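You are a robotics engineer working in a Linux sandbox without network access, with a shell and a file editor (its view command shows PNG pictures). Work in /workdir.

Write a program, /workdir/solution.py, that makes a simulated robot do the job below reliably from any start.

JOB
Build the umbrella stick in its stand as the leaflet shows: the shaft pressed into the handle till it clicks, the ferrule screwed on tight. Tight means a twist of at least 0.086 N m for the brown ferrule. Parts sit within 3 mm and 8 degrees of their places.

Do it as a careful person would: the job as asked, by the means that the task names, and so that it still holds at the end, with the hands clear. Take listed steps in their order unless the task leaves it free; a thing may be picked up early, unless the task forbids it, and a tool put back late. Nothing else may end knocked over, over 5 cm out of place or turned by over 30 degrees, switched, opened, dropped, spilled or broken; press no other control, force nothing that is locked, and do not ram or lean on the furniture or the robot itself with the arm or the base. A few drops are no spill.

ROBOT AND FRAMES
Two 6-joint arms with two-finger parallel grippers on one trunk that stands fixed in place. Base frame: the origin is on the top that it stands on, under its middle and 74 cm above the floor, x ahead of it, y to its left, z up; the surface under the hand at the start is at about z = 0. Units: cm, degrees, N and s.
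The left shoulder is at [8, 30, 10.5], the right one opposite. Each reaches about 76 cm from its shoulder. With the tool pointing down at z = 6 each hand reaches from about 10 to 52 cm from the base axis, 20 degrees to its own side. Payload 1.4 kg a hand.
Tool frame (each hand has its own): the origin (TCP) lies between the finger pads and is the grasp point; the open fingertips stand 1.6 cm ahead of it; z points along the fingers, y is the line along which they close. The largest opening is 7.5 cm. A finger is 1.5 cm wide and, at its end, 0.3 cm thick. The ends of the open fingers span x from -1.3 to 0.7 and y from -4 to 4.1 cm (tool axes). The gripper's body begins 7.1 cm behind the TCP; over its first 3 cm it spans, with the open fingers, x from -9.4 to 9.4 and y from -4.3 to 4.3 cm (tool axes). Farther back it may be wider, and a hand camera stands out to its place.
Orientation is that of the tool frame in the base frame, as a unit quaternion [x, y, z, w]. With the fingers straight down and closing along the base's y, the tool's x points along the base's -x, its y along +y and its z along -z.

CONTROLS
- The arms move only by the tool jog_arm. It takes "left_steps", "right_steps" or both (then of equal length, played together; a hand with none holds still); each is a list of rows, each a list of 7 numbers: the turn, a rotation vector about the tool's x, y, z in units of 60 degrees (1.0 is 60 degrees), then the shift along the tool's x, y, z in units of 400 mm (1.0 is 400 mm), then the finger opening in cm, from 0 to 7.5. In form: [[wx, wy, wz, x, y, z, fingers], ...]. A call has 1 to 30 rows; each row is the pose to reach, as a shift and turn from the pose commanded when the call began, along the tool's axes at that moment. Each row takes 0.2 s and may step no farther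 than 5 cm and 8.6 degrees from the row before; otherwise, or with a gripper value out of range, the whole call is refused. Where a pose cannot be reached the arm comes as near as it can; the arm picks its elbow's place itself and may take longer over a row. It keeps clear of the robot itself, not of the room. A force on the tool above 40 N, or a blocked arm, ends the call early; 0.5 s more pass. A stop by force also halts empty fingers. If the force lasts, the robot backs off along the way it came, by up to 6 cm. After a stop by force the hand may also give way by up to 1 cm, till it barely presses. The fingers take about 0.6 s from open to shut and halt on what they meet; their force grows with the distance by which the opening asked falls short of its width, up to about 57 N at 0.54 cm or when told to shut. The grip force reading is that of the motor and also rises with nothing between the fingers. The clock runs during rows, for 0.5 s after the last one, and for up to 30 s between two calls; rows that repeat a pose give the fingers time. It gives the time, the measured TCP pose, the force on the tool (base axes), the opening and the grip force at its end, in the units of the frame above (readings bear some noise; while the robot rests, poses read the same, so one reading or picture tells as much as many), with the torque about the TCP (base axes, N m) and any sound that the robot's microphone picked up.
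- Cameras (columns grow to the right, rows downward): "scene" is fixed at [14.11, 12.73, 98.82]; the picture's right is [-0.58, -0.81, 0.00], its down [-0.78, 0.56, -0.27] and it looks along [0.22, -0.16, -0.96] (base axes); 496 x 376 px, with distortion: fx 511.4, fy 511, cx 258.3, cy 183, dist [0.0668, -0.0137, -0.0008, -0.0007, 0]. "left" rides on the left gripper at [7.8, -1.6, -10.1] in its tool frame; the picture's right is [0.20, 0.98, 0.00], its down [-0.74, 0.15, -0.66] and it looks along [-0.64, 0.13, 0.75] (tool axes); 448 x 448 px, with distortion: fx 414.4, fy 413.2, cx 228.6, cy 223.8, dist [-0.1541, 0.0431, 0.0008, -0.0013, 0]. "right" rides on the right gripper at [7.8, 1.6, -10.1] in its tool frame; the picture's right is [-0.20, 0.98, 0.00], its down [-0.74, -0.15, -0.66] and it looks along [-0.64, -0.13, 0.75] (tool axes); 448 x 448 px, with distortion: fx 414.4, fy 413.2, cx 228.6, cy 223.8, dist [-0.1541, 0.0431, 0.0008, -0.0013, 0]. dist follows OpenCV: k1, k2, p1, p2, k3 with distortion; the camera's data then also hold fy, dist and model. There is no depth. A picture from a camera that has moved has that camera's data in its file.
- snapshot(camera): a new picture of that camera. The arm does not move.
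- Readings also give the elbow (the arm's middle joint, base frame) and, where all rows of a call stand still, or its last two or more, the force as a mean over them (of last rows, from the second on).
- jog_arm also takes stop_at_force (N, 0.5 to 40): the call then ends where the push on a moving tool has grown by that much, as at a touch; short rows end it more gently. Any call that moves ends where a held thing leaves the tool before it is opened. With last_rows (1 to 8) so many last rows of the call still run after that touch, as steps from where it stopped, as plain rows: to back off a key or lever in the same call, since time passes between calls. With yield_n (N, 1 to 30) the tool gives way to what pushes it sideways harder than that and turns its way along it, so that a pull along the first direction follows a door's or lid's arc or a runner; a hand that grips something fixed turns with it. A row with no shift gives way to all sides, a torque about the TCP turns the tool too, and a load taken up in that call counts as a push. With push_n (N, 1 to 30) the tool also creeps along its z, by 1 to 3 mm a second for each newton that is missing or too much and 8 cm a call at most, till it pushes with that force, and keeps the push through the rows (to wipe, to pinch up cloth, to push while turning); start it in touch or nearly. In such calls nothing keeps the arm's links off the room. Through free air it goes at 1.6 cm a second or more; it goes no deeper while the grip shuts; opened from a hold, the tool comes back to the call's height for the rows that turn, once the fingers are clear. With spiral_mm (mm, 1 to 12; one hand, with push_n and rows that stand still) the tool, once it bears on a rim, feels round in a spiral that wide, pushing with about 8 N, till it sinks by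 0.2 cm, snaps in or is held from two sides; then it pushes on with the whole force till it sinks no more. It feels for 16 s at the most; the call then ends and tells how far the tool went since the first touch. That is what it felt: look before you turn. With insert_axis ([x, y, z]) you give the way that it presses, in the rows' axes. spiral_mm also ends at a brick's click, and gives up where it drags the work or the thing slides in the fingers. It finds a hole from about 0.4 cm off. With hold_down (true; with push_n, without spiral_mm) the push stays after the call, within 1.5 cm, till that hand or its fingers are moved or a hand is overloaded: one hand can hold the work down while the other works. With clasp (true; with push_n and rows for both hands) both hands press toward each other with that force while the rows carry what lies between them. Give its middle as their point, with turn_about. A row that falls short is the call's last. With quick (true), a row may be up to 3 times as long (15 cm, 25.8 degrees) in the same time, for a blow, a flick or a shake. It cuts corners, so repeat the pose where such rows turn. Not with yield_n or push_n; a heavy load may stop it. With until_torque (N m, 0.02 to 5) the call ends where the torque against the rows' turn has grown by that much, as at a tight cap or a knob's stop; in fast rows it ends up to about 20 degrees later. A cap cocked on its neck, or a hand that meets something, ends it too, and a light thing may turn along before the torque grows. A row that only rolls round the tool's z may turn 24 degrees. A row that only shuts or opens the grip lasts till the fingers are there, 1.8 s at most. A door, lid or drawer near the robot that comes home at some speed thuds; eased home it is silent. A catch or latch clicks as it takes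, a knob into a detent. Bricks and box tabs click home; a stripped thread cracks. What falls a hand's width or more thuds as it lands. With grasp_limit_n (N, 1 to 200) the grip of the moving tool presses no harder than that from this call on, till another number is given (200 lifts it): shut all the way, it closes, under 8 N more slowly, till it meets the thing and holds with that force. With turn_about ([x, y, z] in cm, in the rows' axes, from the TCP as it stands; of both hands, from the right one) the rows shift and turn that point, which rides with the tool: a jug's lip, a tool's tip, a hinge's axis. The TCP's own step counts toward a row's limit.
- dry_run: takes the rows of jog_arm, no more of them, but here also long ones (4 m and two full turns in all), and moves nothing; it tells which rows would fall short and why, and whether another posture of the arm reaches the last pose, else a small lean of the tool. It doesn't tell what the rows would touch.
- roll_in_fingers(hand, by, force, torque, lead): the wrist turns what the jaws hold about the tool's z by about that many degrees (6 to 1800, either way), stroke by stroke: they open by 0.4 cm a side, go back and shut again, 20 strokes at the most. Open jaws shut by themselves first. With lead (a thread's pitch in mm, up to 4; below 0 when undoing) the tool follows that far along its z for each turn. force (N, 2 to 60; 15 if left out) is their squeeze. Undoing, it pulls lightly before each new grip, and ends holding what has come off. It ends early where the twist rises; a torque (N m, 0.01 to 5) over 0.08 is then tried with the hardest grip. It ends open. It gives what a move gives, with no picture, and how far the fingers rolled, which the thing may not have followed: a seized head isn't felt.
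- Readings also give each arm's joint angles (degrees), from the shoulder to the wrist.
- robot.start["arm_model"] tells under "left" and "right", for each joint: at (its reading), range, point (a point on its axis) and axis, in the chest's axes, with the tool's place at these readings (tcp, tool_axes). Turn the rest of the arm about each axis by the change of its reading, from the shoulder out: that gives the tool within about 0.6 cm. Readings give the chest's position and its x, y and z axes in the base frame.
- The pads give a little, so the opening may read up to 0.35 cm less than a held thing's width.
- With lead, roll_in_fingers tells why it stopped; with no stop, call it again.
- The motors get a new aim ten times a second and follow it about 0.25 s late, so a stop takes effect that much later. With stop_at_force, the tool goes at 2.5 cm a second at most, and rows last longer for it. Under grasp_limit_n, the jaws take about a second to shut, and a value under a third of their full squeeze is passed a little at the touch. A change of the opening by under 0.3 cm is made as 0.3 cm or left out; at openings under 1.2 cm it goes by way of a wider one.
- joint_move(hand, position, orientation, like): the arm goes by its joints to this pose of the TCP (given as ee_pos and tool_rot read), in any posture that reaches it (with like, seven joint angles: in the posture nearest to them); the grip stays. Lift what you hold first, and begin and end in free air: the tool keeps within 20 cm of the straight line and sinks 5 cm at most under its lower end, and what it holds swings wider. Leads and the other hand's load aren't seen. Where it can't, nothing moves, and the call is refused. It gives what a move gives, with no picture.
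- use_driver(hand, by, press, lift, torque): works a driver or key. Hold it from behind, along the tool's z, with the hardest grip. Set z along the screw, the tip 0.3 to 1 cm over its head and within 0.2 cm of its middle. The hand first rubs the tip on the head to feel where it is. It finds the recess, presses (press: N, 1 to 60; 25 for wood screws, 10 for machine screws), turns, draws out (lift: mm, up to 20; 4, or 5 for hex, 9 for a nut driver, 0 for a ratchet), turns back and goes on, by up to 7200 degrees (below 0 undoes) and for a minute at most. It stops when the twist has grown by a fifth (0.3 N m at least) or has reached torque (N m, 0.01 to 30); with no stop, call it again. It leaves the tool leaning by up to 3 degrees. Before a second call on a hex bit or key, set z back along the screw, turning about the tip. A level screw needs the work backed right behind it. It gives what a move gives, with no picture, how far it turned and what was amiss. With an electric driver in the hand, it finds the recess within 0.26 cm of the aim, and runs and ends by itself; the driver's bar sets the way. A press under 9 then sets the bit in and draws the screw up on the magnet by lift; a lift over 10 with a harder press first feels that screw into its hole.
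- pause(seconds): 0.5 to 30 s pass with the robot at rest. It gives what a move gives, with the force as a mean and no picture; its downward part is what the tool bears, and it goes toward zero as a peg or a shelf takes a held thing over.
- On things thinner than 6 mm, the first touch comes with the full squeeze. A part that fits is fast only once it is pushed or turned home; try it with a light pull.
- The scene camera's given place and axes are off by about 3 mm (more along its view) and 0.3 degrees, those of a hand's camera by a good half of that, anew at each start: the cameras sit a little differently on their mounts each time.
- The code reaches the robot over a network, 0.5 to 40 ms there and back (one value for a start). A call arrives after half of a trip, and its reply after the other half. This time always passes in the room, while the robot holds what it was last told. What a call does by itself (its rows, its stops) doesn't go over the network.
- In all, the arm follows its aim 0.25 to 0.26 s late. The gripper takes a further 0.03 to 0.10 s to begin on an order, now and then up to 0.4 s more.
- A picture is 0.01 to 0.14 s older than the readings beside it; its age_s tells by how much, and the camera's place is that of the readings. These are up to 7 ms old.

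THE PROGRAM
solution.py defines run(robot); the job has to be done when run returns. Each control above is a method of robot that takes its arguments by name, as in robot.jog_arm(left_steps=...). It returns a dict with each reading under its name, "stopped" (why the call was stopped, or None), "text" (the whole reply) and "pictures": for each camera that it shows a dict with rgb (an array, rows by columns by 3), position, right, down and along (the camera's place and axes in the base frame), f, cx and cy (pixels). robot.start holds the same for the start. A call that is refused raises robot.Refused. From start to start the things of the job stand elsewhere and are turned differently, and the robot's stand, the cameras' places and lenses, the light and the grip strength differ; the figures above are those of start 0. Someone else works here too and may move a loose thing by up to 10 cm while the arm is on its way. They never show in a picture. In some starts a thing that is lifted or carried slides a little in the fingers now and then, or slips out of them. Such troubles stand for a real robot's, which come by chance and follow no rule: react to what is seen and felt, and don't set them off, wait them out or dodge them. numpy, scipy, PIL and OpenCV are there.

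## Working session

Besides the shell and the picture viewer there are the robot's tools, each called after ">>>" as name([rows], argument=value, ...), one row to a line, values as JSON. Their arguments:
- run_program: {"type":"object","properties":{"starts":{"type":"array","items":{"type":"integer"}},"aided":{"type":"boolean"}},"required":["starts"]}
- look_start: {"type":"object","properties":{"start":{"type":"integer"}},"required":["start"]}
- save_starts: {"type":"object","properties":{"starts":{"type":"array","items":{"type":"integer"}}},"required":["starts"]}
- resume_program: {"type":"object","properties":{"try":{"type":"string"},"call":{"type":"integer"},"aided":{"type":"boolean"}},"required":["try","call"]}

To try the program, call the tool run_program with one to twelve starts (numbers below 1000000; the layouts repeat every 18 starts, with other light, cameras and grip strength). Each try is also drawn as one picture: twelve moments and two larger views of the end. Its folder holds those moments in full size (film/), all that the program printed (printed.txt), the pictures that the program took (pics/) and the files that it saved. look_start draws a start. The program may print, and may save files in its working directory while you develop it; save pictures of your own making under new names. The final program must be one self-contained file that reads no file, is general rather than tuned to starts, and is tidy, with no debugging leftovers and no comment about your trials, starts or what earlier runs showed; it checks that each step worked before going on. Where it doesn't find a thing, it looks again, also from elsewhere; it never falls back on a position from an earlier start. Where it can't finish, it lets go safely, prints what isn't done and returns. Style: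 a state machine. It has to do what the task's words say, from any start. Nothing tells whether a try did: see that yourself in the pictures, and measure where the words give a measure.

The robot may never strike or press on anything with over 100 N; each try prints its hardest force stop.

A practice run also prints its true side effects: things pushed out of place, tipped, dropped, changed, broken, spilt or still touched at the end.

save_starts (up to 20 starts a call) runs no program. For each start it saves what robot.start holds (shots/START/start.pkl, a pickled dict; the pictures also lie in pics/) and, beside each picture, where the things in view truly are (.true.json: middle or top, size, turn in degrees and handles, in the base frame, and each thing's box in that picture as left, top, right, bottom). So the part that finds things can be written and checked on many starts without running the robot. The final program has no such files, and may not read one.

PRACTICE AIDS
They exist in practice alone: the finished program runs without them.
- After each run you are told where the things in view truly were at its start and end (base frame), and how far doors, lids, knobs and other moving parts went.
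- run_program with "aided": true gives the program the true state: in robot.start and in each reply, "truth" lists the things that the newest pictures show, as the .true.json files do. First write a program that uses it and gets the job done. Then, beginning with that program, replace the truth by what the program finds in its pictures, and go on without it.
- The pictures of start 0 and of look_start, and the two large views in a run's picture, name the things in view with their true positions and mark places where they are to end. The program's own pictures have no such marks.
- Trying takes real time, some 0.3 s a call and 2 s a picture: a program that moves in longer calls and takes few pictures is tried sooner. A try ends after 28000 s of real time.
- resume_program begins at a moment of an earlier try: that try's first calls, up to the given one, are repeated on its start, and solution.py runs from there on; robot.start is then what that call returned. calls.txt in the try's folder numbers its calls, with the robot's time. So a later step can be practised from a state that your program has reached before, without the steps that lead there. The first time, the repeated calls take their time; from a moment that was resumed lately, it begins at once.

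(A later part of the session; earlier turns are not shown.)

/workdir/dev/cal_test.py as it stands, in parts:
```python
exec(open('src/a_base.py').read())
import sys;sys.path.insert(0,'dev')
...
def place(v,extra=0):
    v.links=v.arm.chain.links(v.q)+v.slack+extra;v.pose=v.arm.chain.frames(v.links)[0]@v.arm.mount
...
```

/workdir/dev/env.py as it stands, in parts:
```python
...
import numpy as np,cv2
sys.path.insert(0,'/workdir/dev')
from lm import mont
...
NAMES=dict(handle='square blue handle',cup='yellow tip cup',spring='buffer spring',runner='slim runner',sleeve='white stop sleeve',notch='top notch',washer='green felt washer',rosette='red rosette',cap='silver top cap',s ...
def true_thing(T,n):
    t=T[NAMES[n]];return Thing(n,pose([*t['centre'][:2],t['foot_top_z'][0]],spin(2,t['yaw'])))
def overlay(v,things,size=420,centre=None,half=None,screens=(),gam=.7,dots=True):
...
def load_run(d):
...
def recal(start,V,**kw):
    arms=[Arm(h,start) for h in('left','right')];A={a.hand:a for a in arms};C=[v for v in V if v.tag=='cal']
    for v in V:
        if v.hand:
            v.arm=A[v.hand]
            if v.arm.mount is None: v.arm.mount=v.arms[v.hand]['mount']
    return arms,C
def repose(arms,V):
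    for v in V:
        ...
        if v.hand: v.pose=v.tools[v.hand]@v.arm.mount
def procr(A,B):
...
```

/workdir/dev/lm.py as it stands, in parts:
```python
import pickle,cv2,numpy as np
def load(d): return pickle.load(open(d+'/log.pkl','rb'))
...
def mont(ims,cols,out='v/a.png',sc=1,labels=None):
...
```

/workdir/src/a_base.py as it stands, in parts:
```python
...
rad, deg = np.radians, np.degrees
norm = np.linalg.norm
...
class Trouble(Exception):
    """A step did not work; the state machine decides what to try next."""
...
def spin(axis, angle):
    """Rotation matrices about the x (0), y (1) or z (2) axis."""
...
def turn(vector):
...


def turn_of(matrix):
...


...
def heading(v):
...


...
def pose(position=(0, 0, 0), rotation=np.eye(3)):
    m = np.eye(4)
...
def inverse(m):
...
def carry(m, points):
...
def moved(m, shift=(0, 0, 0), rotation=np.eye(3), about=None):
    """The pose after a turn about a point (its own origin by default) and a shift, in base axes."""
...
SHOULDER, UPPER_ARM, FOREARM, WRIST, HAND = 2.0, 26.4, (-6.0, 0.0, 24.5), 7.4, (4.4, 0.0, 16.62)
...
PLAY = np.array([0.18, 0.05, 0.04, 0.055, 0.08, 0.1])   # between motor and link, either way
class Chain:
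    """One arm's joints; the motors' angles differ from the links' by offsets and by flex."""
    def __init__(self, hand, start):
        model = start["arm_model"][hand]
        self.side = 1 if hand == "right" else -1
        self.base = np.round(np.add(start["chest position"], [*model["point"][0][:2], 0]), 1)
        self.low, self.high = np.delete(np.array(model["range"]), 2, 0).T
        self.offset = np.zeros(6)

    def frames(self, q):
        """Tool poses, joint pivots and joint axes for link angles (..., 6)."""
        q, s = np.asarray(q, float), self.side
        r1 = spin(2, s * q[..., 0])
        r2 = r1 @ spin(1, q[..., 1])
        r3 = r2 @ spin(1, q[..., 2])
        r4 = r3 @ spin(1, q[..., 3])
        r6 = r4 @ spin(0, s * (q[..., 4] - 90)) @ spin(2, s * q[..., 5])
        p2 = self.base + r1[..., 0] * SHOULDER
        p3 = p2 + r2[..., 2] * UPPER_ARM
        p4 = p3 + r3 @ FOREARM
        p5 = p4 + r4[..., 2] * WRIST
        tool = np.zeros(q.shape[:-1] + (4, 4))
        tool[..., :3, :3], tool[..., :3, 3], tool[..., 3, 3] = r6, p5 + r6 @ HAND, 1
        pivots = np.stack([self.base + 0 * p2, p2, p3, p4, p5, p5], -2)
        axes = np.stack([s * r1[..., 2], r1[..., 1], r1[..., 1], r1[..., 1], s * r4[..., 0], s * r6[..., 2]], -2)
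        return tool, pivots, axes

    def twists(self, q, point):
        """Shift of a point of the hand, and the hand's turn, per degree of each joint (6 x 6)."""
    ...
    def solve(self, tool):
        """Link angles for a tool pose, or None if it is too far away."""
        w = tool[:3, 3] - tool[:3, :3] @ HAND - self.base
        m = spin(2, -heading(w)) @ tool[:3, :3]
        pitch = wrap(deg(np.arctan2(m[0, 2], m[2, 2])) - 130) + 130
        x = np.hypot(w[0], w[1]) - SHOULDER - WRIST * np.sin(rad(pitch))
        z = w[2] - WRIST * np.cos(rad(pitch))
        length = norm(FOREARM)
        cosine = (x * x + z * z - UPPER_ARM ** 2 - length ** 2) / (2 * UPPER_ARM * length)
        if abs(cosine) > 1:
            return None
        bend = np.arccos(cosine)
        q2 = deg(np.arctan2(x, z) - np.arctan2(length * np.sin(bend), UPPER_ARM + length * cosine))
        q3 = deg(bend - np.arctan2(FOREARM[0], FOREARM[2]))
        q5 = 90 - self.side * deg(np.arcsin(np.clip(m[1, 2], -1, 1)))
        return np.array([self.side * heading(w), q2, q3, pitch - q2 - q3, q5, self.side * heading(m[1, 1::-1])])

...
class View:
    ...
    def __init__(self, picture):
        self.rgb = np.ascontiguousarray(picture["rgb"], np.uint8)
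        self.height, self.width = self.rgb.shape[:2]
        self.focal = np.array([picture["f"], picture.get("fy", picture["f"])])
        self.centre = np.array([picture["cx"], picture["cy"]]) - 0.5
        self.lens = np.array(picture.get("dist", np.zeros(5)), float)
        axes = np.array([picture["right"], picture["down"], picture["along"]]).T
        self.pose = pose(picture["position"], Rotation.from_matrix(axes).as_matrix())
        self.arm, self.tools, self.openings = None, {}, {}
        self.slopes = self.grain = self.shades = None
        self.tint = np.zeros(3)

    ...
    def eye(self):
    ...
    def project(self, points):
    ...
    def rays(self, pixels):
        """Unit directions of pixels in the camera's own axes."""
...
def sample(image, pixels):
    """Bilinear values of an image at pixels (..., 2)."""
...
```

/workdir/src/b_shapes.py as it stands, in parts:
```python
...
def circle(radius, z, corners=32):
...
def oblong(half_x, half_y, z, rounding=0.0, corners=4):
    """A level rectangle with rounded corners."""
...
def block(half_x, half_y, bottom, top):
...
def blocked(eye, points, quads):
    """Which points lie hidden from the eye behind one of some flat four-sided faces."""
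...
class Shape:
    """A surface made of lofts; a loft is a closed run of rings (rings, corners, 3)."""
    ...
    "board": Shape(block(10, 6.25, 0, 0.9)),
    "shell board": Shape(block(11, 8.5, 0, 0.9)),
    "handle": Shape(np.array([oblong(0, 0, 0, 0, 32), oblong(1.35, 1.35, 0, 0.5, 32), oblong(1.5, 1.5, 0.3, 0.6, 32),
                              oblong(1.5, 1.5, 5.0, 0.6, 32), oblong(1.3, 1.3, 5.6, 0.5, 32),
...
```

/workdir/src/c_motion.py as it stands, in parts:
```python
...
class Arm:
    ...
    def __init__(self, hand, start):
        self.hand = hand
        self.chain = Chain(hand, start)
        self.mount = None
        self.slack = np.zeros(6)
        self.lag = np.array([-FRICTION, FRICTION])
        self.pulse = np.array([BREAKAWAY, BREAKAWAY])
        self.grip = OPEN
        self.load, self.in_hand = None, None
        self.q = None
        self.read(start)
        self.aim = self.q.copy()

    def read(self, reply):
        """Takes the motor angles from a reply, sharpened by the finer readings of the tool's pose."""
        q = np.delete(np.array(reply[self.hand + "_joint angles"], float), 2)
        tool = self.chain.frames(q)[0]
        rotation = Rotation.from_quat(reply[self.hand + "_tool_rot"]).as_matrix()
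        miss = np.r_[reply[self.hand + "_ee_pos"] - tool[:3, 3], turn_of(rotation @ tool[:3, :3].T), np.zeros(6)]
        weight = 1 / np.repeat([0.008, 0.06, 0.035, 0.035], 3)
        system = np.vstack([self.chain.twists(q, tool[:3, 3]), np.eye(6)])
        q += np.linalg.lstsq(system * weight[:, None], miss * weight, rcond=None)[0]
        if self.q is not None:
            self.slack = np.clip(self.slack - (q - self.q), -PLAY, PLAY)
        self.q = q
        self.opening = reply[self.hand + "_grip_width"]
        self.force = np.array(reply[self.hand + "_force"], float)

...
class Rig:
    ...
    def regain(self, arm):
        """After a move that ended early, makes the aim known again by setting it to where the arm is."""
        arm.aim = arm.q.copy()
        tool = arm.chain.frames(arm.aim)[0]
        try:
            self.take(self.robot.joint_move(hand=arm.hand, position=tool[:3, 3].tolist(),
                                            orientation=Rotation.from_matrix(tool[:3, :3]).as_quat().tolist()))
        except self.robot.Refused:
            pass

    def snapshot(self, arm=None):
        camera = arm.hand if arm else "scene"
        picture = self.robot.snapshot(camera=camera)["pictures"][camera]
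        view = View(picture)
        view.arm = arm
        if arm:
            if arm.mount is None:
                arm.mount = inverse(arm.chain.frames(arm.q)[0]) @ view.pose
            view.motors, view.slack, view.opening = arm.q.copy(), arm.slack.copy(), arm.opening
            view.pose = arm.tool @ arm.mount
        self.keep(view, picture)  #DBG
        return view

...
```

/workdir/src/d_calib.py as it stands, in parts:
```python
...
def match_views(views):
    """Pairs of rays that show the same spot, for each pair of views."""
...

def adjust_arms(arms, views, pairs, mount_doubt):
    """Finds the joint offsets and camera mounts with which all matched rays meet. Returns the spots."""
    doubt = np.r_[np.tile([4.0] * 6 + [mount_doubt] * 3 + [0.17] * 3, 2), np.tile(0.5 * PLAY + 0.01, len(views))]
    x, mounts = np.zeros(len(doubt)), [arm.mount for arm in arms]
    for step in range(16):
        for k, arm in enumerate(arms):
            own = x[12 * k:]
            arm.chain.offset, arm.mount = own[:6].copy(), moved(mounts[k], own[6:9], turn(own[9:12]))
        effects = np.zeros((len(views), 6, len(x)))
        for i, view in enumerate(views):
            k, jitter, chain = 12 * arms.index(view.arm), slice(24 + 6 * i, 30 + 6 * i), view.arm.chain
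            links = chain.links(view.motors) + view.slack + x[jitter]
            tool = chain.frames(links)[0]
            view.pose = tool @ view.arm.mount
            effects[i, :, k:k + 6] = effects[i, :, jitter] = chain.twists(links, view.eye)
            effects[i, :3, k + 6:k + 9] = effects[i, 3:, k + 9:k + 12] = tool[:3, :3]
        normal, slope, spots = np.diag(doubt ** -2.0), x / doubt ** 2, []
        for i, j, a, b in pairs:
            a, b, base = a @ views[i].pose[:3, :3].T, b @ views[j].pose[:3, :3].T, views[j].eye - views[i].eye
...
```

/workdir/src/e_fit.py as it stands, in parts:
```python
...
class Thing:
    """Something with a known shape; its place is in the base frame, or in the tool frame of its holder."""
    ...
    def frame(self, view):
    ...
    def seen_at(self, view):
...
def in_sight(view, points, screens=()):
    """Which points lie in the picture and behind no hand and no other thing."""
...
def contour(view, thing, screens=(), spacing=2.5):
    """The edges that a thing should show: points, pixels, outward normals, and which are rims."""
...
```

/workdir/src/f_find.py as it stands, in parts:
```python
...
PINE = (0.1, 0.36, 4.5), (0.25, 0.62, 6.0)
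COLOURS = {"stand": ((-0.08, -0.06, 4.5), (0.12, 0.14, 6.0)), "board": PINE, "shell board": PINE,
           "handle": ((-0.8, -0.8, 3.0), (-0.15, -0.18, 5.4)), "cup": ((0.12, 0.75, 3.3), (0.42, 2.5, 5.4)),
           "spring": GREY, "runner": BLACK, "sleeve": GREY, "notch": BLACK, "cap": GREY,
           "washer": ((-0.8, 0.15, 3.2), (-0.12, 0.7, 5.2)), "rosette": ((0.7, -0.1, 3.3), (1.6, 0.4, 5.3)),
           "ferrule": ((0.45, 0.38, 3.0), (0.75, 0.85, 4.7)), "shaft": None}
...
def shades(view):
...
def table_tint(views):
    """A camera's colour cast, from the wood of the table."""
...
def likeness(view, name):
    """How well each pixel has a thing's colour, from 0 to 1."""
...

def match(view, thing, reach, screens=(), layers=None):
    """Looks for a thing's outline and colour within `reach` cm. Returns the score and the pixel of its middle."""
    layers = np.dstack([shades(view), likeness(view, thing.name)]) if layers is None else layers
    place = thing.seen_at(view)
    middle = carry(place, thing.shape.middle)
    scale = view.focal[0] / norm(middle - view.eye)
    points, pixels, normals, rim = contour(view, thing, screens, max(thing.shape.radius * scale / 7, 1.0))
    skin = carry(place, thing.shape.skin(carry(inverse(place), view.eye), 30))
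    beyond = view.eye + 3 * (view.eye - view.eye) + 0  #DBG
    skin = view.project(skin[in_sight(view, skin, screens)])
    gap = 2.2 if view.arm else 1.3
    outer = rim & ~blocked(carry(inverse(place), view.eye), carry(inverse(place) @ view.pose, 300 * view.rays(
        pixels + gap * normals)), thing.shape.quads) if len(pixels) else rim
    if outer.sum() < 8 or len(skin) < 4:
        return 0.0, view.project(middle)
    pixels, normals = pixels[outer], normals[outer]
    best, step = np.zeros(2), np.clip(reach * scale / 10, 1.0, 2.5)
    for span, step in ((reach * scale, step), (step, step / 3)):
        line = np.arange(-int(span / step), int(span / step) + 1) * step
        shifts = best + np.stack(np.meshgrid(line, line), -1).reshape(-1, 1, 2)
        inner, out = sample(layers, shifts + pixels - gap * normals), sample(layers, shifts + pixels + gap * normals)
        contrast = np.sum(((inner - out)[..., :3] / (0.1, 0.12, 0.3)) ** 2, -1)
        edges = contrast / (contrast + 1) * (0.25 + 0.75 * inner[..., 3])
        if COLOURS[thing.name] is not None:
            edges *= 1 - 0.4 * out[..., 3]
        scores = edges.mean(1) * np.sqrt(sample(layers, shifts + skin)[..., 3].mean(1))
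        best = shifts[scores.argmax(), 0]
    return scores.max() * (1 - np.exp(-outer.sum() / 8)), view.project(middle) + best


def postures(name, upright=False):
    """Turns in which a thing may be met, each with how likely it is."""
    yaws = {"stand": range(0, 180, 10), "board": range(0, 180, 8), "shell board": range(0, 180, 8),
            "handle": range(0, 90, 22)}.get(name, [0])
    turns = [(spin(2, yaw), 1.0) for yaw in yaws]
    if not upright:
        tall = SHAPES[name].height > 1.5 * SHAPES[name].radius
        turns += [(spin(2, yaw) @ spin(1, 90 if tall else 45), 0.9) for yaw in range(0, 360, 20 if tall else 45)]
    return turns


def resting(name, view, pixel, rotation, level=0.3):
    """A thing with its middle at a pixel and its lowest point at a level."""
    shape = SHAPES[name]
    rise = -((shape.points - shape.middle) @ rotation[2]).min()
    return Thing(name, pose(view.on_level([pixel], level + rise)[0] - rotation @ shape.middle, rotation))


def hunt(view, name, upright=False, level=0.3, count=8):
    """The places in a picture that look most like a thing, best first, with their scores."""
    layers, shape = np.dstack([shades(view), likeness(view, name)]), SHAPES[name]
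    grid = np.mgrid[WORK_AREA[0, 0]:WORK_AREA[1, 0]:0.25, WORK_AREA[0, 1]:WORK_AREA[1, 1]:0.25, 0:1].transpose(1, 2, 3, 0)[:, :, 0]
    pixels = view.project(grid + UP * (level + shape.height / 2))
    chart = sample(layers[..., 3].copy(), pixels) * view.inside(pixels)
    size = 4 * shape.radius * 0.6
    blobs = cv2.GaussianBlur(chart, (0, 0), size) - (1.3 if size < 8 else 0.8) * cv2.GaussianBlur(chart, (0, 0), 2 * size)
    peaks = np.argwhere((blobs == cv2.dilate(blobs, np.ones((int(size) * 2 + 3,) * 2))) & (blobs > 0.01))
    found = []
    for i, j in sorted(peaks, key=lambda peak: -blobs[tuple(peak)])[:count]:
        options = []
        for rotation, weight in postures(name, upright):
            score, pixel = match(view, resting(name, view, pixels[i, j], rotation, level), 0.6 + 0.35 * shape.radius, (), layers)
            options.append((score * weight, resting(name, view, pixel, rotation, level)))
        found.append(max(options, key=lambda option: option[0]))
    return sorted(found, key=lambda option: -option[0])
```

View /workdir/v/a.png

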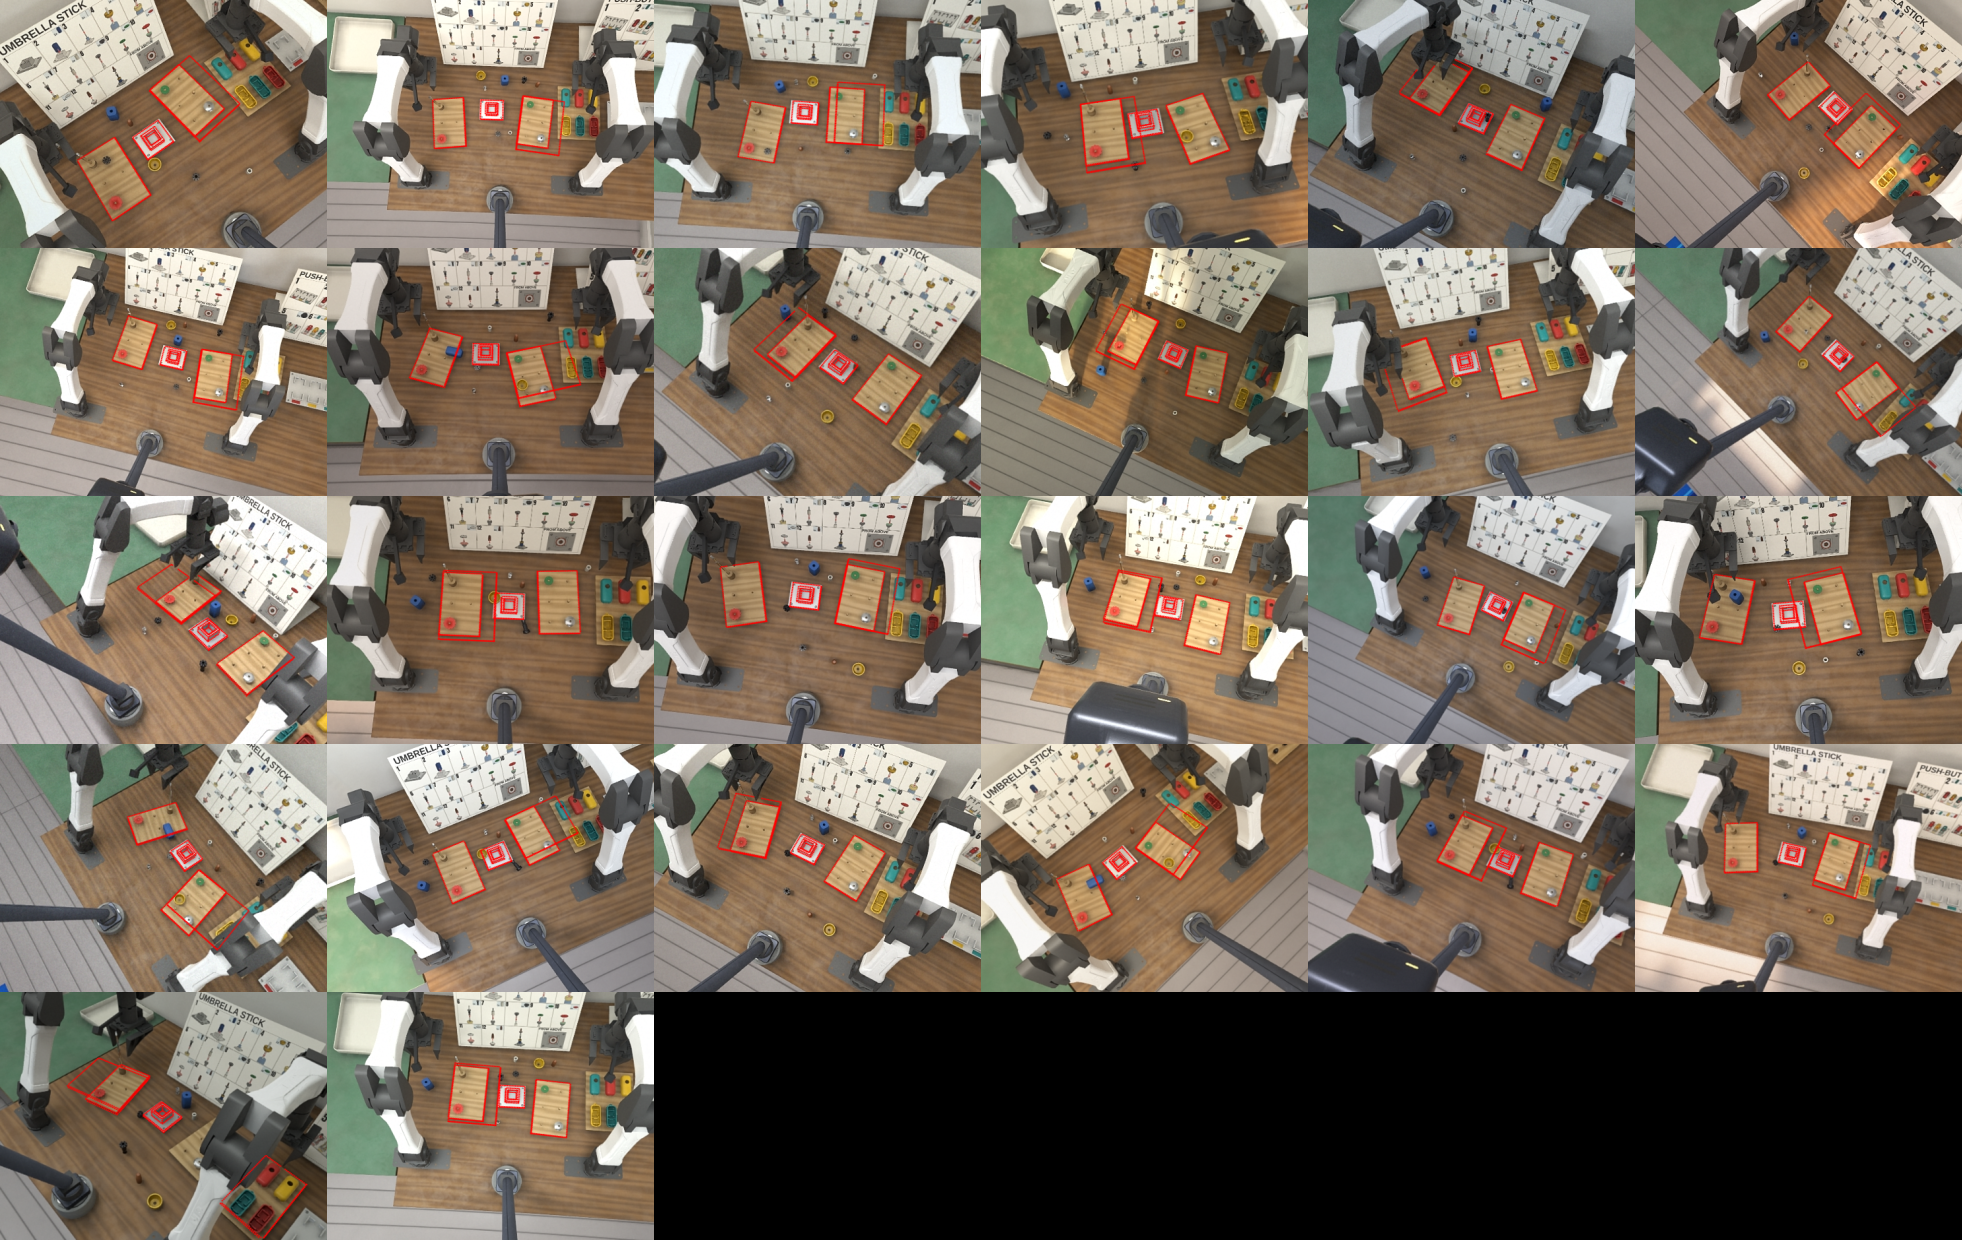

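```bash
cd /workdir; python3 - <<'E'
s=open('src/a_base.py').read()
s=s.replace("""        self.offset = np.zeros(6)

    def frames""","""        self.offset, self.footing = np.zeros(6), np.eye(3)

    def frames""")
s=s.replace("r1 = spin(2, s * q[..., 0])","r1 = self.footing @ spin(2, s * q[..., 0])")
s=s.replace("""        w = tool[:3, 3] - tool[:3, :3] @ HAND - self.base
        m = spin(2, -heading(w)) @ tool[:3, :3]
""","""        w = (tool[:3, 3] - tool[:3, :3] @ HAND - self.base) @ self.footing
        m = spin(2, -heading(w)) @ self.footing.T @ tool[:3, :3]
""")
open('src/a_base.py','w').write(s)
s=open('src/c_motion.py').read()
s=s.replace("self.chain = Chain(hand, start)","self.chain, self.nominal = Chain(hand, start), Chain(hand, start)")
s=s.replace("""        tool = self.chain.frames(q)[0]
        rotation""","""        tool = self.nominal.frames(q)[0]
        rotation""").replace("np.vstack([self.chain.twists(q, tool[:3, 3])","np.vstack([self.nominal.twists(q, tool[:3, 3])")
s=s.replace("tool = arm.chain.frames(arm.aim)[0]","tool = arm.nominal.frames(arm.aim)[0]").replace("inverse(arm.chain.frames(arm.q)[0]) @ view.pose","inverse(arm.nominal.frames(arm.q)[0]) @ view.pose")
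open('src/c_motion.py','w').write(s)
s=open('src/b_shapes.py').read()
s=s.replace('''    "shell board": Shape(block(11, 8.5, 0, 0.9)),
''','')
open('src/b_shapes.py','w').write(s)
s=open('src/f_find.py').read()
s=s.replace(' "shell board": PINE,','').replace(' "shell board": range(0, 180, 8),','').replace("    beyond = view.eye + 3 * (view.eye - view.eye) + 0  #DBG\n","")
open('src/f_find.py','w').write(s)
s=open('src/d_calib.py').read()
a=s.index("def adjust_arms")
s=s[:a]+'''def adjust_arms(arms, views, pairs):
    """Finds the joint offsets, footings and camera mounts with which all matched rays meet. Returns the spots."""
    doubt = np.r_[np.tile(np.repeat([4.0, 4.0, 0.17, 0.17, BASE_SHIFT, BASE_TURN], 3), 2), np.tile(0.5 * PLAY + 0.01, len(views))]
    x, mounts = np.zeros(len(doubt)), [arm.mount for arm in arms]
    for step in range(16):
        for k, arm in enumerate(arms):
            own = x[18 * k:]
            arm.chain.offset, arm.mount = own[:6].copy(), moved(mounts[k], own[6:9], turn(own[9:12]))
            arm.chain.base, arm.chain.footing = arm.nominal.base + own[12:15], turn(own[15:18])
        effects = np.zeros((len(views), 6, len(x)))
        for i, view in enumerate(views):
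            k, jitter, chain = 18 * arms.index(view.arm), slice(36 + 6 * i, 42 + 6 * i), view.arm.chain
            links = chain.links(view.motors) + view.slack + x[jitter]
            tool = chain.frames(links)[0]
            view.pose, view.tools[view.arm.hand] = tool @ view.arm.mount, tool
            effects[i, :, k:k + 6] = effects[i, :, jitter] = chain.twists(links, view.eye)
            effects[i, :3, k + 6:k + 9] = effects[i, 3:, k + 9:k + 12] = tool[:3, :3]
            effects[i, :, k + 12:k + 18] = np.eye(6)
            effects[i, :3, k + 15:k + 18] = rad(np.cross(np.eye(3), view.eye - chain.base)).T
        normal, slope, spots = np.diag(doubt ** -2.0), x / doubt ** 2, []
        cost = np.sum((x / doubt) ** 2)  #DBG
        for i, j, a, b in pairs:
            a, b, base = a @ views[i].pose[:3, :3].T, b @ views[j].pose[:3, :3].T, views[j].eye - views[i].eye
            across, turn_a, turn_b = np.cross(a, b), np.cross(a, np.cross(b, base)), np.cross(b, np.cross(base, a))
            scale = views[i].focal[0] / np.sqrt((turn_a ** 2 + turn_b ** 2).sum(1))
            miss = across @ base * scale
            weight = 1 / (1 + (miss / max(0.5, 40 * 0.6 ** step)) ** 2)
            rows = np.c_[-across, rad(turn_a), across, rad(turn_b)] * scale[:, None]
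            effect = np.vstack([effects[i], effects[j]])
            normal += effect.T @ (rows.T @ (rows * weight[:, None])) @ effect
            slope += effect.T @ (rows.T @ (miss * weight))
            cost -= 0.25 * np.log(weight).sum()  #DBG
            depth = (np.cross(base, b) * across).sum(1) / (across ** 2).sum(1)
            spots.append((views[i].eye + a * depth[:, None])[(abs(miss) < 0.5) & (norm(across, axis=1) > 0.15)])
        x -= np.linalg.solve(normal, slope)
    arms[0].report = cost, x[:18].round(2), x[18:36].round(2)  #DBG
    return np.vstack(spots)
'''
open('src/d_calib.py','w').write(s)
E
cat > /tmp/a.py <<'E'
import sys;sys.path.insert(0,'/workdir/dev')
import env
from env import *
for d in ('009_start1','009_start2'):
  for b in ((1e-4,1e-4),(.5,.7)):
    env.BASE_SHIFT,env.BASE_TURN=b
    s,V,T=load_run(d);arms,C=recal(s,V);pairs=pickle.load(open(f'/tmp/{d}.pairs','rb'));adjust_arms(arms,C,pairs);repose(arms,V)
    print(d,b,*arms[0].report,sep='\n  ')
    P=[];Q=[]
    for a in arms:
        W=[v for v in V if v.arm is a and v.hand]
        for n in('handle','cup','washer','rosette','cap','sleeve','ferrule'):
            t=true_thing(T,n);p0=t.place[:3,3].copy()
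            t.place[:3,3]+=np.array([0,-.019,-.018])*(p0[0]-12)*(1 if b[0]<.1 else .3)
            U=[v for v in W if len(contour(v,t)[0])>20 and norm(v.eye-p0)<38]
            if len(U)<3: continue
            sup=fit(U,{t:[1,1,1,.01,.01,5]},spreads=(10,7,5,3,2,1.4,1,.8));P.append(t.place[:3,3]);Q.append(p0)
    P,Q=np.array(P),np.array(Q);M=procr(P,Q);print('  rigid',M[:3,3],turn_of(M[:3,:3]),'res',(carry(M,P)-Q).std(0), abs(carry(M,P)-Q).max(1))
E
python3 /tmp/a.py
```

```text
009_start1
  (0.0001, 0.0001)
  988.4132413848446
  [ 1.24  0.4  -0.14 -2.1   0.87  2.63 -0.13  0.11  0.01 -0.01  0.11 -0.03 -0.    0.    0.   -0.   -0.   -0.  ]
  [-0.8   0.24  0.19  0.4   1.02  2.56 -0.21 -0.15 -0.1  -0.09  0.1   0.03  0.   -0.   -0.   -0.    0.   -0.  ]
  rigid [ 0.03 -0.22 -0.15] [ 0.35 -1.07  1.21] res [0.08 0.06 0.04] [0.08 0.08 0.12 0.09 0.12 0.02 0.02 0.08]
009_start1
  (0.5, 0.7)
  985.7423430347171
  [ 1.24  0.58 -0.16 -2.17  0.89  2.63 -0.12  0.11  0.03 -0.01  0.14 -0.03 -0.03  0.02  0.06 -0.04 -0.1  -0.04]
  [-0.79  0.01  0.19  0.51  0.99  2.58 -0.22 -0.15 -0.12 -0.1   0.06  0.03  0.03 -0.02 -0.06 -0.09  0.1  -0.02]
  rigid [ 0.02 -0.18 -0.1 ] [ 0.34 -0.99  1.19] res [0.08 0.06 0.04] [0.1  0.03 0.08 0.14 0.11 0.03 0.03 0.07]
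009_start2
  (0.0001, 0.0001)
  793.2110011508439
  [ 0.87  0.63 -1.03 -0.67  0.19  0.59 -0.06 -0.08  0.2   0.09  0.1   0.02 -0.   -0.   -0.    0.    0.   -0.  ]
  [-1.11  0.16 -0.08  1.03 -0.62 -2.67  0.01  0.14 -0.12  0.02  0.13 -0.04  0.    0.    0.    0.   -0.   -0.  ]
  rigid [ 0.1  -0.14 -0.54] [ 0.07 -1.29  1.  ] res [0.05 0.07 0.05] [0.13 0.06 0.13 0.03 0.04 0.04 0.1  0.1  0.05]
009_start2
  (0.5, 0.7)
  788.3636267907066
  [ 0.69  0.26 -0.99 -0.53  0.16  0.59 -0.05 -0.05  0.18  0.1   0.    0.01 -0.03 -0.09 -0.06  0.13  0.18 -0.02]
  [-1.02  0.25  0.04  0.91 -0.65 -2.68  0.02  0.12 -0.12  0.02  0.18 -0.03  0.03  0.09  0.06 -0.01 -0.18 -0.03]
  rigid [ 0.11 -0.13 -0.48] [ 0.13 -1.15  0.88] res [0.05 0.06 0.02] [0.1  0.09 0.05 0.06 0.01 0.09 0.08 0.03]
```

```bash
cd /workdir; python3 - <<'E'
s=open('src/d_calib.py').read()
s=s.replace("np.tile(np.repeat([4.0, 4.0, 0.17, 0.17, BASE_SHIFT, BASE_TURN], 3), 2)","np.tile(np.repeat([4.0, 0.17], 6), 2)")
s=s.replace("x[18 * k:]","x[12 * k:]").replace("            arm.chain.base, arm.chain.footing = arm.nominal.base + own[12:15], turn(own[15:18])\n","")
s=s.replace("18 * arms.index(view.arm), slice(36 + 6 * i, 42 + 6 * i)","12 * arms.index(view.arm), slice(24 + 6 * i, 30 + 6 * i)")
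s=''.join(l for l in s.splitlines(True) if '#DBG' not in l and 'k + 18]' not in l).replace("joint offsets, footings and camera","joint offsets and camera")
s+='''

def level_arms(arms, views, fixtures):
    """Turns both arms' footing so that their cameras see the stand and the boards where they lie on the table."""
    seen, known = [], []
    for fixture in fixtures:
        twin = Thing(fixture.name, fixture.place.copy())
        score, good = locate(views, twin, (1.6, 1.6, 1.4))
        if len(good) >= 2:
            fit(good, {twin: [0.5, 0.5, 0.5, 1.5, 1.5, 1.5]}, spreads=(5, 4, 3, 2, 1.4, 1))
            corners = oblong(*fixture.shape.points[:, :2].max(0), 0.8)
            seen.append(carry(twin.place, corners)), known.append(carry(fixture.place, corners))
    if not seen:
        raise Trouble("the hand cameras saw neither the stand nor a board")
    seen, known = np.vstack(seen), np.vstack(known)
    rotation = Rotation.align_vectors(known - known.mean(0), seen - seen.mean(0))[0].as_matrix()
    change = pose(known.mean(0) - rotation @ seen.mean(0), rotation)
    for arm in arms:
        arm.chain.base, arm.chain.footing = carry(change, arm.chain.base), rotation @ arm.chain.footing
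    for view in views:
        view.pose, view.tools = change @ view.pose, {hand: change @ tool for hand, tool in view.tools.items()}
    return change
'''
open('src/d_calib.py','w').write(s)
s=open('src/f_find.py').read()
a,b=s.index("def match("),s.index("def postures")
s=s[:a]+'''def score_chart(view, thing, span, step, screens):
    """How well a thing's outline and colour fit a picture at each shift, or None if too little is in sight."""
    if thing.name not in view.layers:
        view.layers[thing.name] = np.dstack([shades(view), likeness(view, thing.name)])
    layers, place = view.layers[thing.name], thing.seen_at(view)
    eye = carry(inverse(place), view.eye)
    size = thing.shape.radius * view.focal[0] / norm(eye - thing.shape.middle)
    points, pixels, normals, rim = contour(view, thing, screens, np.clip(size / 7, 1.0, 8.0))
    skin = carry(place, thing.shape.skin(eye, 30))
    skin = view.project(skin[in_sight(view, skin, screens)])
    if rim.sum() < 8 or len(skin) < 4:
        return None
    gap = 2.2 if view.arm else 1.3
    beside = carry(inverse(place) @ view.pose, 300 * view.rays(pixels + gap * normals))
    outer = np.flatnonzero(rim & ~blocked(eye, beside, thing.shape.quads))
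    outer = outer[::len(outer) // 120 + 1]
    if len(outer) < 8:
        return None
    line = np.arange(-span, span + 1) * step
    shifts = np.stack(np.meshgrid(line, line), -1)[:, :, None]
    inner, out = (sample(layers, shifts + (pixels + way * gap * normals)[outer]) for way in (-1, 1))
    contrast = np.sum(((inner - out)[..., :3] / np.float32((0.1, 0.12, 0.3))) ** 2, -1)
    edges = contrast / (contrast + 1) * (0.25 + 0.75 * inner[..., 3])
    if COLOURS[thing.name] is not None:
        edges *= 1 - 0.4 * out[..., 3]
    filling = np.sqrt(sample(layers, shifts + skin)[..., 3].mean(-1))
    return (edges.mean(-1) * filling * (1 - np.exp(-len(outer) / 8))).astype(np.float32)


def locate(views, thing, reach, screens=()):
    """Shifts a thing, by up to `reach` along each axis, to where the pictures show it best.

    Returns its score there, from 0 to 1, and the views that had it in sight.
    """
    counts = [0 if r == 0 else int(np.clip(r / 0.06, 3, 14 if min(reach) else 24)) for r in reach]
    grid = np.stack(np.meshgrid(*[np.linspace(-1, 1, 2 * n + 1) for n in counts]), -1).reshape(-1, 3)
    scores, used = np.zeros(len(grid)), []
    for view in views:
        middle = carry(thing.seen_at(view), thing.shape.middle)
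        if (middle - view.eye) @ view.pose[:3, 2] < 5:
            continue
        shifts = view.project(middle + grid * reach @ thing.frame(view)[:3, :3].T) - view.project(middle)
        step = np.clip(abs(shifts).max() / 14, 0.6, 2.2)
        span = int(abs(shifts).max() / step) + 1
        chart = score_chart(view, thing, span, step, screens)
        if chart is not None:
            scores += sample(chart, shifts / step + span)
            used.append(view)
    if not used:
        return 0.0, used
    best = np.argmax(scores * (1 - 0.06 * np.sum((grid * np.sign(reach)) ** 2, 1)))
    thing.place = moved(thing.place, grid[best] * reach)
    return scores[best] / len(used), used


'''+s[b:]
s=s.replace('''    layers, shape = np.dstack([shades(view), likeness(view, name)]), SHAPES[name]
''','''    shape = SHAPES[name]
''').replace("sample(layers[..., 3].copy(), pixels)","sample(likeness(view, name), pixels)")
s=s.replace('''            score, pixel = match(view, resting(name, view, pixels[i, j], rotation, level), 0.6 + 0.35 * shape.radius, (), layers)
            options.append((score * weight, resting(name, view, pixel, rotation, level)))
''','''            thing, reach = resting(name, view, pixels[i, j], rotation, level), 0.5 + 0.25 * shape.radius
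            options.append((weight * locate([view], thing, (reach, reach, 0))[0], thing))
''')
open('src/f_find.py','w').write(s)
s=open('src/a_base.py').read()
s=s.replace("self.tint = np.zeros(3)","self.tint, self.layers = np.zeros(3), {}")
open('src/a_base.py','w').write(s)
E
cat >> dev/env.py <<'E'
def prepared(d):
    s,V,T=load_run(d);arms,C=recal(s,V);fn=f'/tmp/{d}.pairs'
    if not os.path.exists(fn): pickle.dump(match_views(C),open(fn,'wb'))
    spots=adjust_arms(arms,C,pickle.load(open(fn,'rb')))
    for h in (None,'left','right'):
        t=table_tint([v for v in V if v.hand==h][:9])
        for v in V:
            if v.hand==h: v.tint=t*[1,1,h is None]
    fx=[hunt(V[0],'stand',True,0,3)[0][1]]+[t for _,t in hunt(V[0],'board',True,0,3)[:2]]
    for t in fx: fit(V[:1],{t:[1,1,1e-3,1e-3,1e-3,5]})
    ch=level_arms(arms,C,fx);repose(arms,V)
    return s,V,T,arms,fx,ch,carry(ch,spots)
E
cat > /tmp/a.py <<'E'
import sys;sys.path.insert(0,'/workdir/dev')
from env import *
ims=[]
for d in ('009_start1','009_start2'):
    t0=time.time();s,V,T,arms,fx,ch,spots=prepared(d);print(ch[:3,3],turn_of(ch[:3,:3]),time.time()-t0,[v.tint for v in (V[0],V[1],V[12])])
    W=[v for v in V if v.tag=='stand'];t=fx[0];print(t.place[:3,3],locate(W,t,(.6,.6,.4))[0]);fit(W,{t:[1,1,1,.1,.1,5],**{v:.05 for v in W}});print(t.place[:3,3])
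    if d[-1]=='1': ims+=[overlay(v,[t],460) for v in W]+[overlay(V[i],[fx[k]],460) for i,k in ((21,1),(21,2),(35,1),(35,2)) if len(contour(V[i],fx[k])[0])>60][:2]
    for n in NAMES:
        t=true_thing(T,n);p0=t.place[:3,3].copy();U=[v for v in V[1:] if norm(v.eye-p0)<38]
        sc,U=locate(U,t,(.8,.8,.5));p1=t.place[:3,3].copy()
        fit(U,{t:[1,1,1,.01,.01,5]});print('  ',n,len(U),round(sc,2),p1-p0,t.place[:3,3]-p0)
mont(ims,4,'v/a.png')
E
python3 /tmp/a.py
```

```text
[ 0.52  0.84 -0.92] [-2.57 -1.07 -0.16] 2.6718266010284424 [array([-0.05, -0.04,  0.14]), array([-0.03,  0.  , -0.  ]), array([-0.03,  0.01,  0.  ])]
[34.88  4.65  0.  ] 0.3199791796505451
[35.35  4.66 -0.68]
   handle 22 0.31 [ 0.43 -0.12 -0.19] [ 0.51  0.14 -0.78]
   cup 15 0.39 [-0.06  0.06 -0.5 ] [ 0.74 -0.07 -1.23]
   spring 19 0.32 [ 0.62  0.06 -0.5 ] [ 0.67  0.09 -0.54]
   runner 18 0.31 [ 0.25  0.   -0.25] [ 0.26  0.04 -0.31]
   sleeve 4 0.35 [ 0.31  0.49 -0.44] [ 0.37  0.56 -0.59]
   notch 4 0.14 [ 0.18 -0.06 -0.5 ] [ 0.54  0.39 -0.87]
   washer 9 0.61 [ 0.31  0.25 -0.25] [ 0.17  0.26 -0.15]
   rosette 2 0.29 [-0.25  0.8  -0.5 ] [ 0.67  0.73 -1.52]
   cap 1 0.62 [0.06 0.62 0.12] [0.1  0.64 0.02]
   shaft 5 0.25 [ 0.06 -0.8   0.06] [-0.15 -1.06  0.54]
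   ferrule 9 0.49 [0.06 0.06 0.  ] [0.04 0.07 0.02]
[-0.59  0.07 -0.23] [-0.2  -0.84  0.73] 3.1769635677337646 [array([-0.08, -0.07,  0.12]), array([-0.02, -0.  , -0.  ]), array([ 0.  ,  0.01, -0.  ])]
[34.16  4.14  0.  ] 0.5009411076704661
[34.3   4.64 -0.09]
   handle 11 0.41 [-0.62  0.12 -0.06] [-0.65  0.17 -0.09]
   cup 15 0.72 [-0.55  0.06 -0.12] [-0.66  0.05 -0.07]
   spring 13 0.52 [-0.62  0.06 -0.12] [-0.65  0.05 -0.11]
   runner 3 0.33 [-0.8   0.06  0.06] [-0.79  0.07  0.02]
   sleeve 3 0.68 [-0.8   0.    0.06] [-0.83 -0.03  0.06]
   notch 6 0.42 [-0.8   0.12  0.12] [-0.95  0.17  0.27]
   washer 11 0.78 [-0.62  0.   -0.06] [-0.78 -0.04  0.03]
   rosette 3 0.77 [-0.68  0.12  0.06] [-0.73  0.13  0.1 ]
   cap 4 0.75 [-0.74  0.    0.31] [-0.76 -0.01  0.17]
   shaft 6 0.31 [-0.43  0.06  0.37] [-1.17  0.06 -0.16]
   ferrule 6 0.65 [-0.68  0.06  0.  ] [-0.83  0.31  0.23]
```

View /workdir/v/a.png

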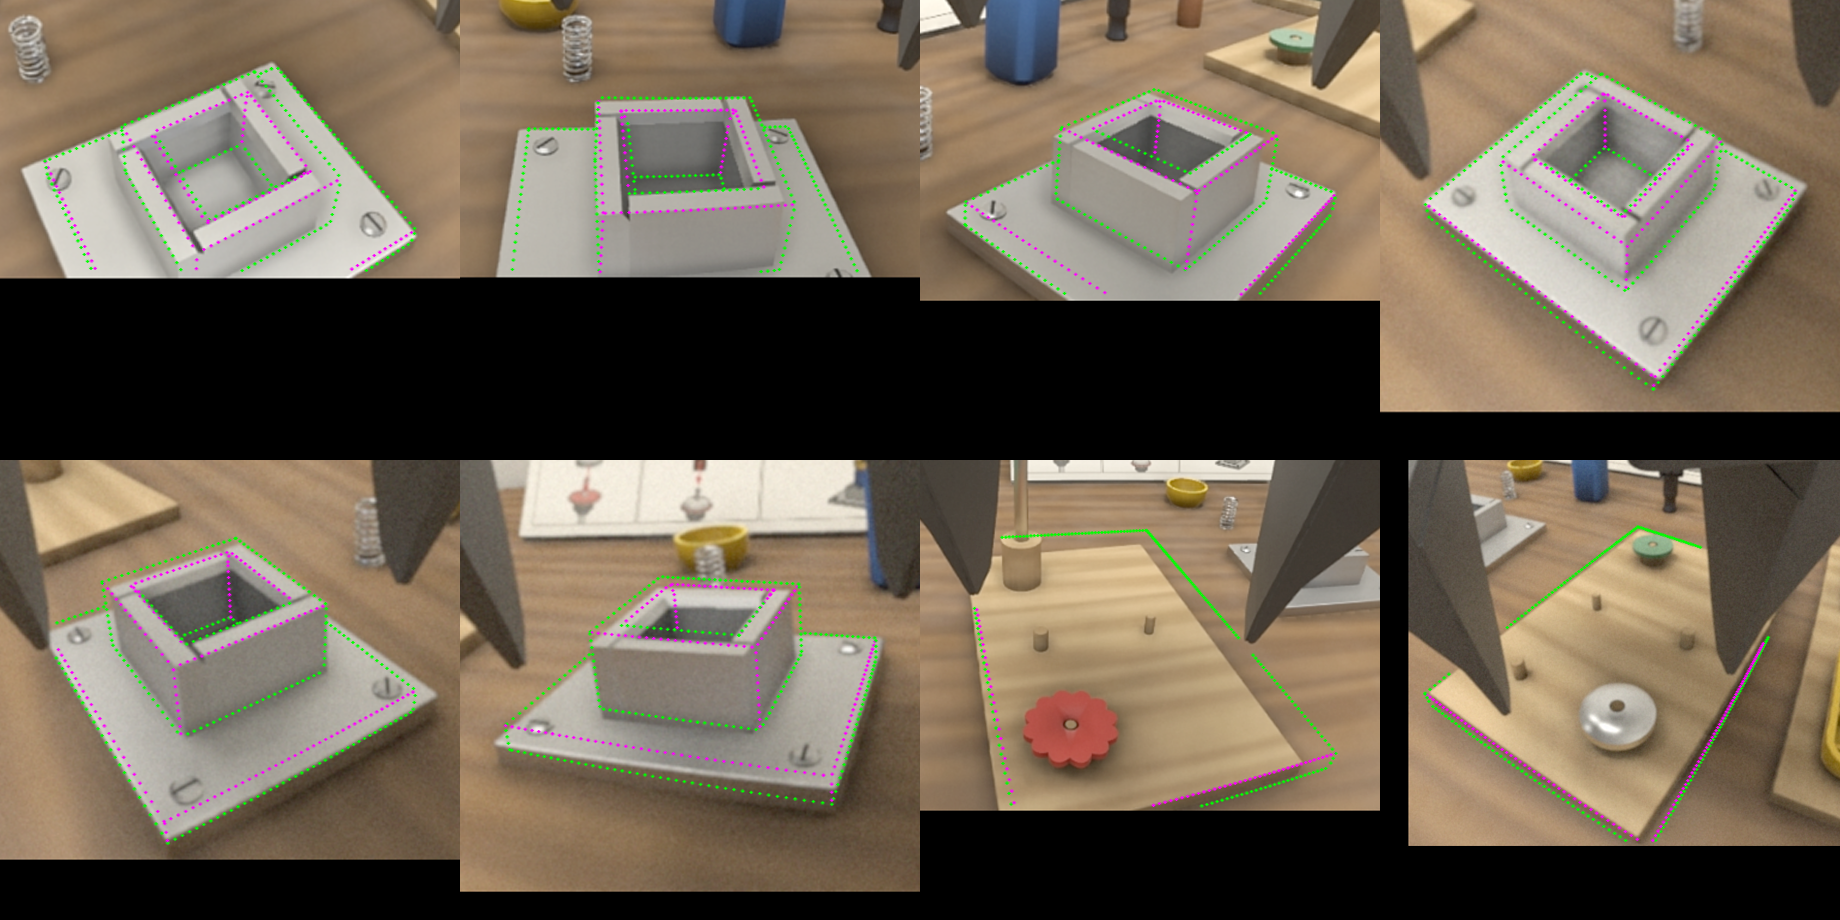

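```bash
cd /workdir; cat >> dev/env.py <<'E'
def trued(d):
    """run with views aligned to truth by the parts"""
    s,V,T=load_run(d);arms,C=recal(s,V);fn=f'/tmp/{d}.pairs'
    if not os.path.exists(fn): pickle.dump(match_views(C),open(fn,'wb'))
    adjust_arms(arms,C,pickle.load(open(fn,'rb')));repose(arms,V)
    for h in (None,'left','right'):
        t=table_tint([v for v in V if v.hand==h][:9])
        for v in V:
            if v.hand==h: v.tint=t*[1,1,h is None]
    P=[];Q=[]
    for n in('handle','cup','washer','rosette','cap','sleeve','ferrule'):
        t=true_thing(T,n);p0=t.place[:3,3].copy();U=[v for v in V if v.hand and norm(v.eye-p0)<38]
        sc,U=locate(U,t,(1.3,1.3,1.3))
        if len(U)>2 and sc>.4: fit(U,{t:[1,1,1,.01,.01,5]});P.append(t.place[:3,3]);Q.append(p0)
    M=procr(np.array(P),np.array(Q))
    for a in arms: a.chain.base,a.chain.footing=carry(M,a.chain.base),M[:3,:3]
    repose(arms,V);return s,V,T,arms,M
def top(v,c,z,half,ppc,yaw=0,stepg=1):
    X,Y=np.meshgrid(np.arange(half,-half,-1/ppc),np.arange(half,-half,-1/ppc),indexing='ij');P=np.stack([X,Y,0*X+z],-1)@spin(2,yaw).T+[c[0],c[1],0];px=v.project(P).astype(np.float32)
    im=cv2.remap(v.rgb[...,::-1].copy(),px[...,0],px[...,1],cv2.INTER_CUBIC)
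    for x in np.arange(-int(half),half,stepg):
        for y in np.arange(-int(half),half,stepg): cv2.circle(im,(int((half-y)*ppc),int((half-x)*ppc)),2 if x==y==0 else 1,(0,0,255),-1)
    return im
E
cat > /tmp/a.py <<'E'
import sys;sys.path.insert(0,'/workdir/dev')
from env import *
s,V,T,arms,M=trued('009_start1');print(turn_of(M[:3,:3]))
fit(V[:1],{**{true_thing(T,k):1e-3 for k in('cup','rosette','washer','cap')},V[0]:[.3,.3,.5,.3,.3,.3]})
ims=[top(V[41],(35.4,4.1),.8,6.5,34),top(V[41],(35.4,4.1),3.2,4,55),top(V[22],(35.4,4.1),.8,6.5,34),top(V[22],(35.4,4.1),3.2,4,55)]
a,b=[np.array(T[NAMES[k]]['centre']) for k in('washer','cap')];ims+=[top(V[i],(a+b)/2,.9,12,18,-6) for i in (0,35)]
a,b=[np.array(T[NAMES[k]]['centre']) for k in('shaft','rosette')];ims+=[top(V[i],(a+b)/2-spin(2,6)@[0,3,0],.9,12,18,6) for i in (0,21)]
mont(ims,4,'v/a.png')
E
python3 /tmp/a.py
```

```text
[ 0.34 -1.11  1.36]
```

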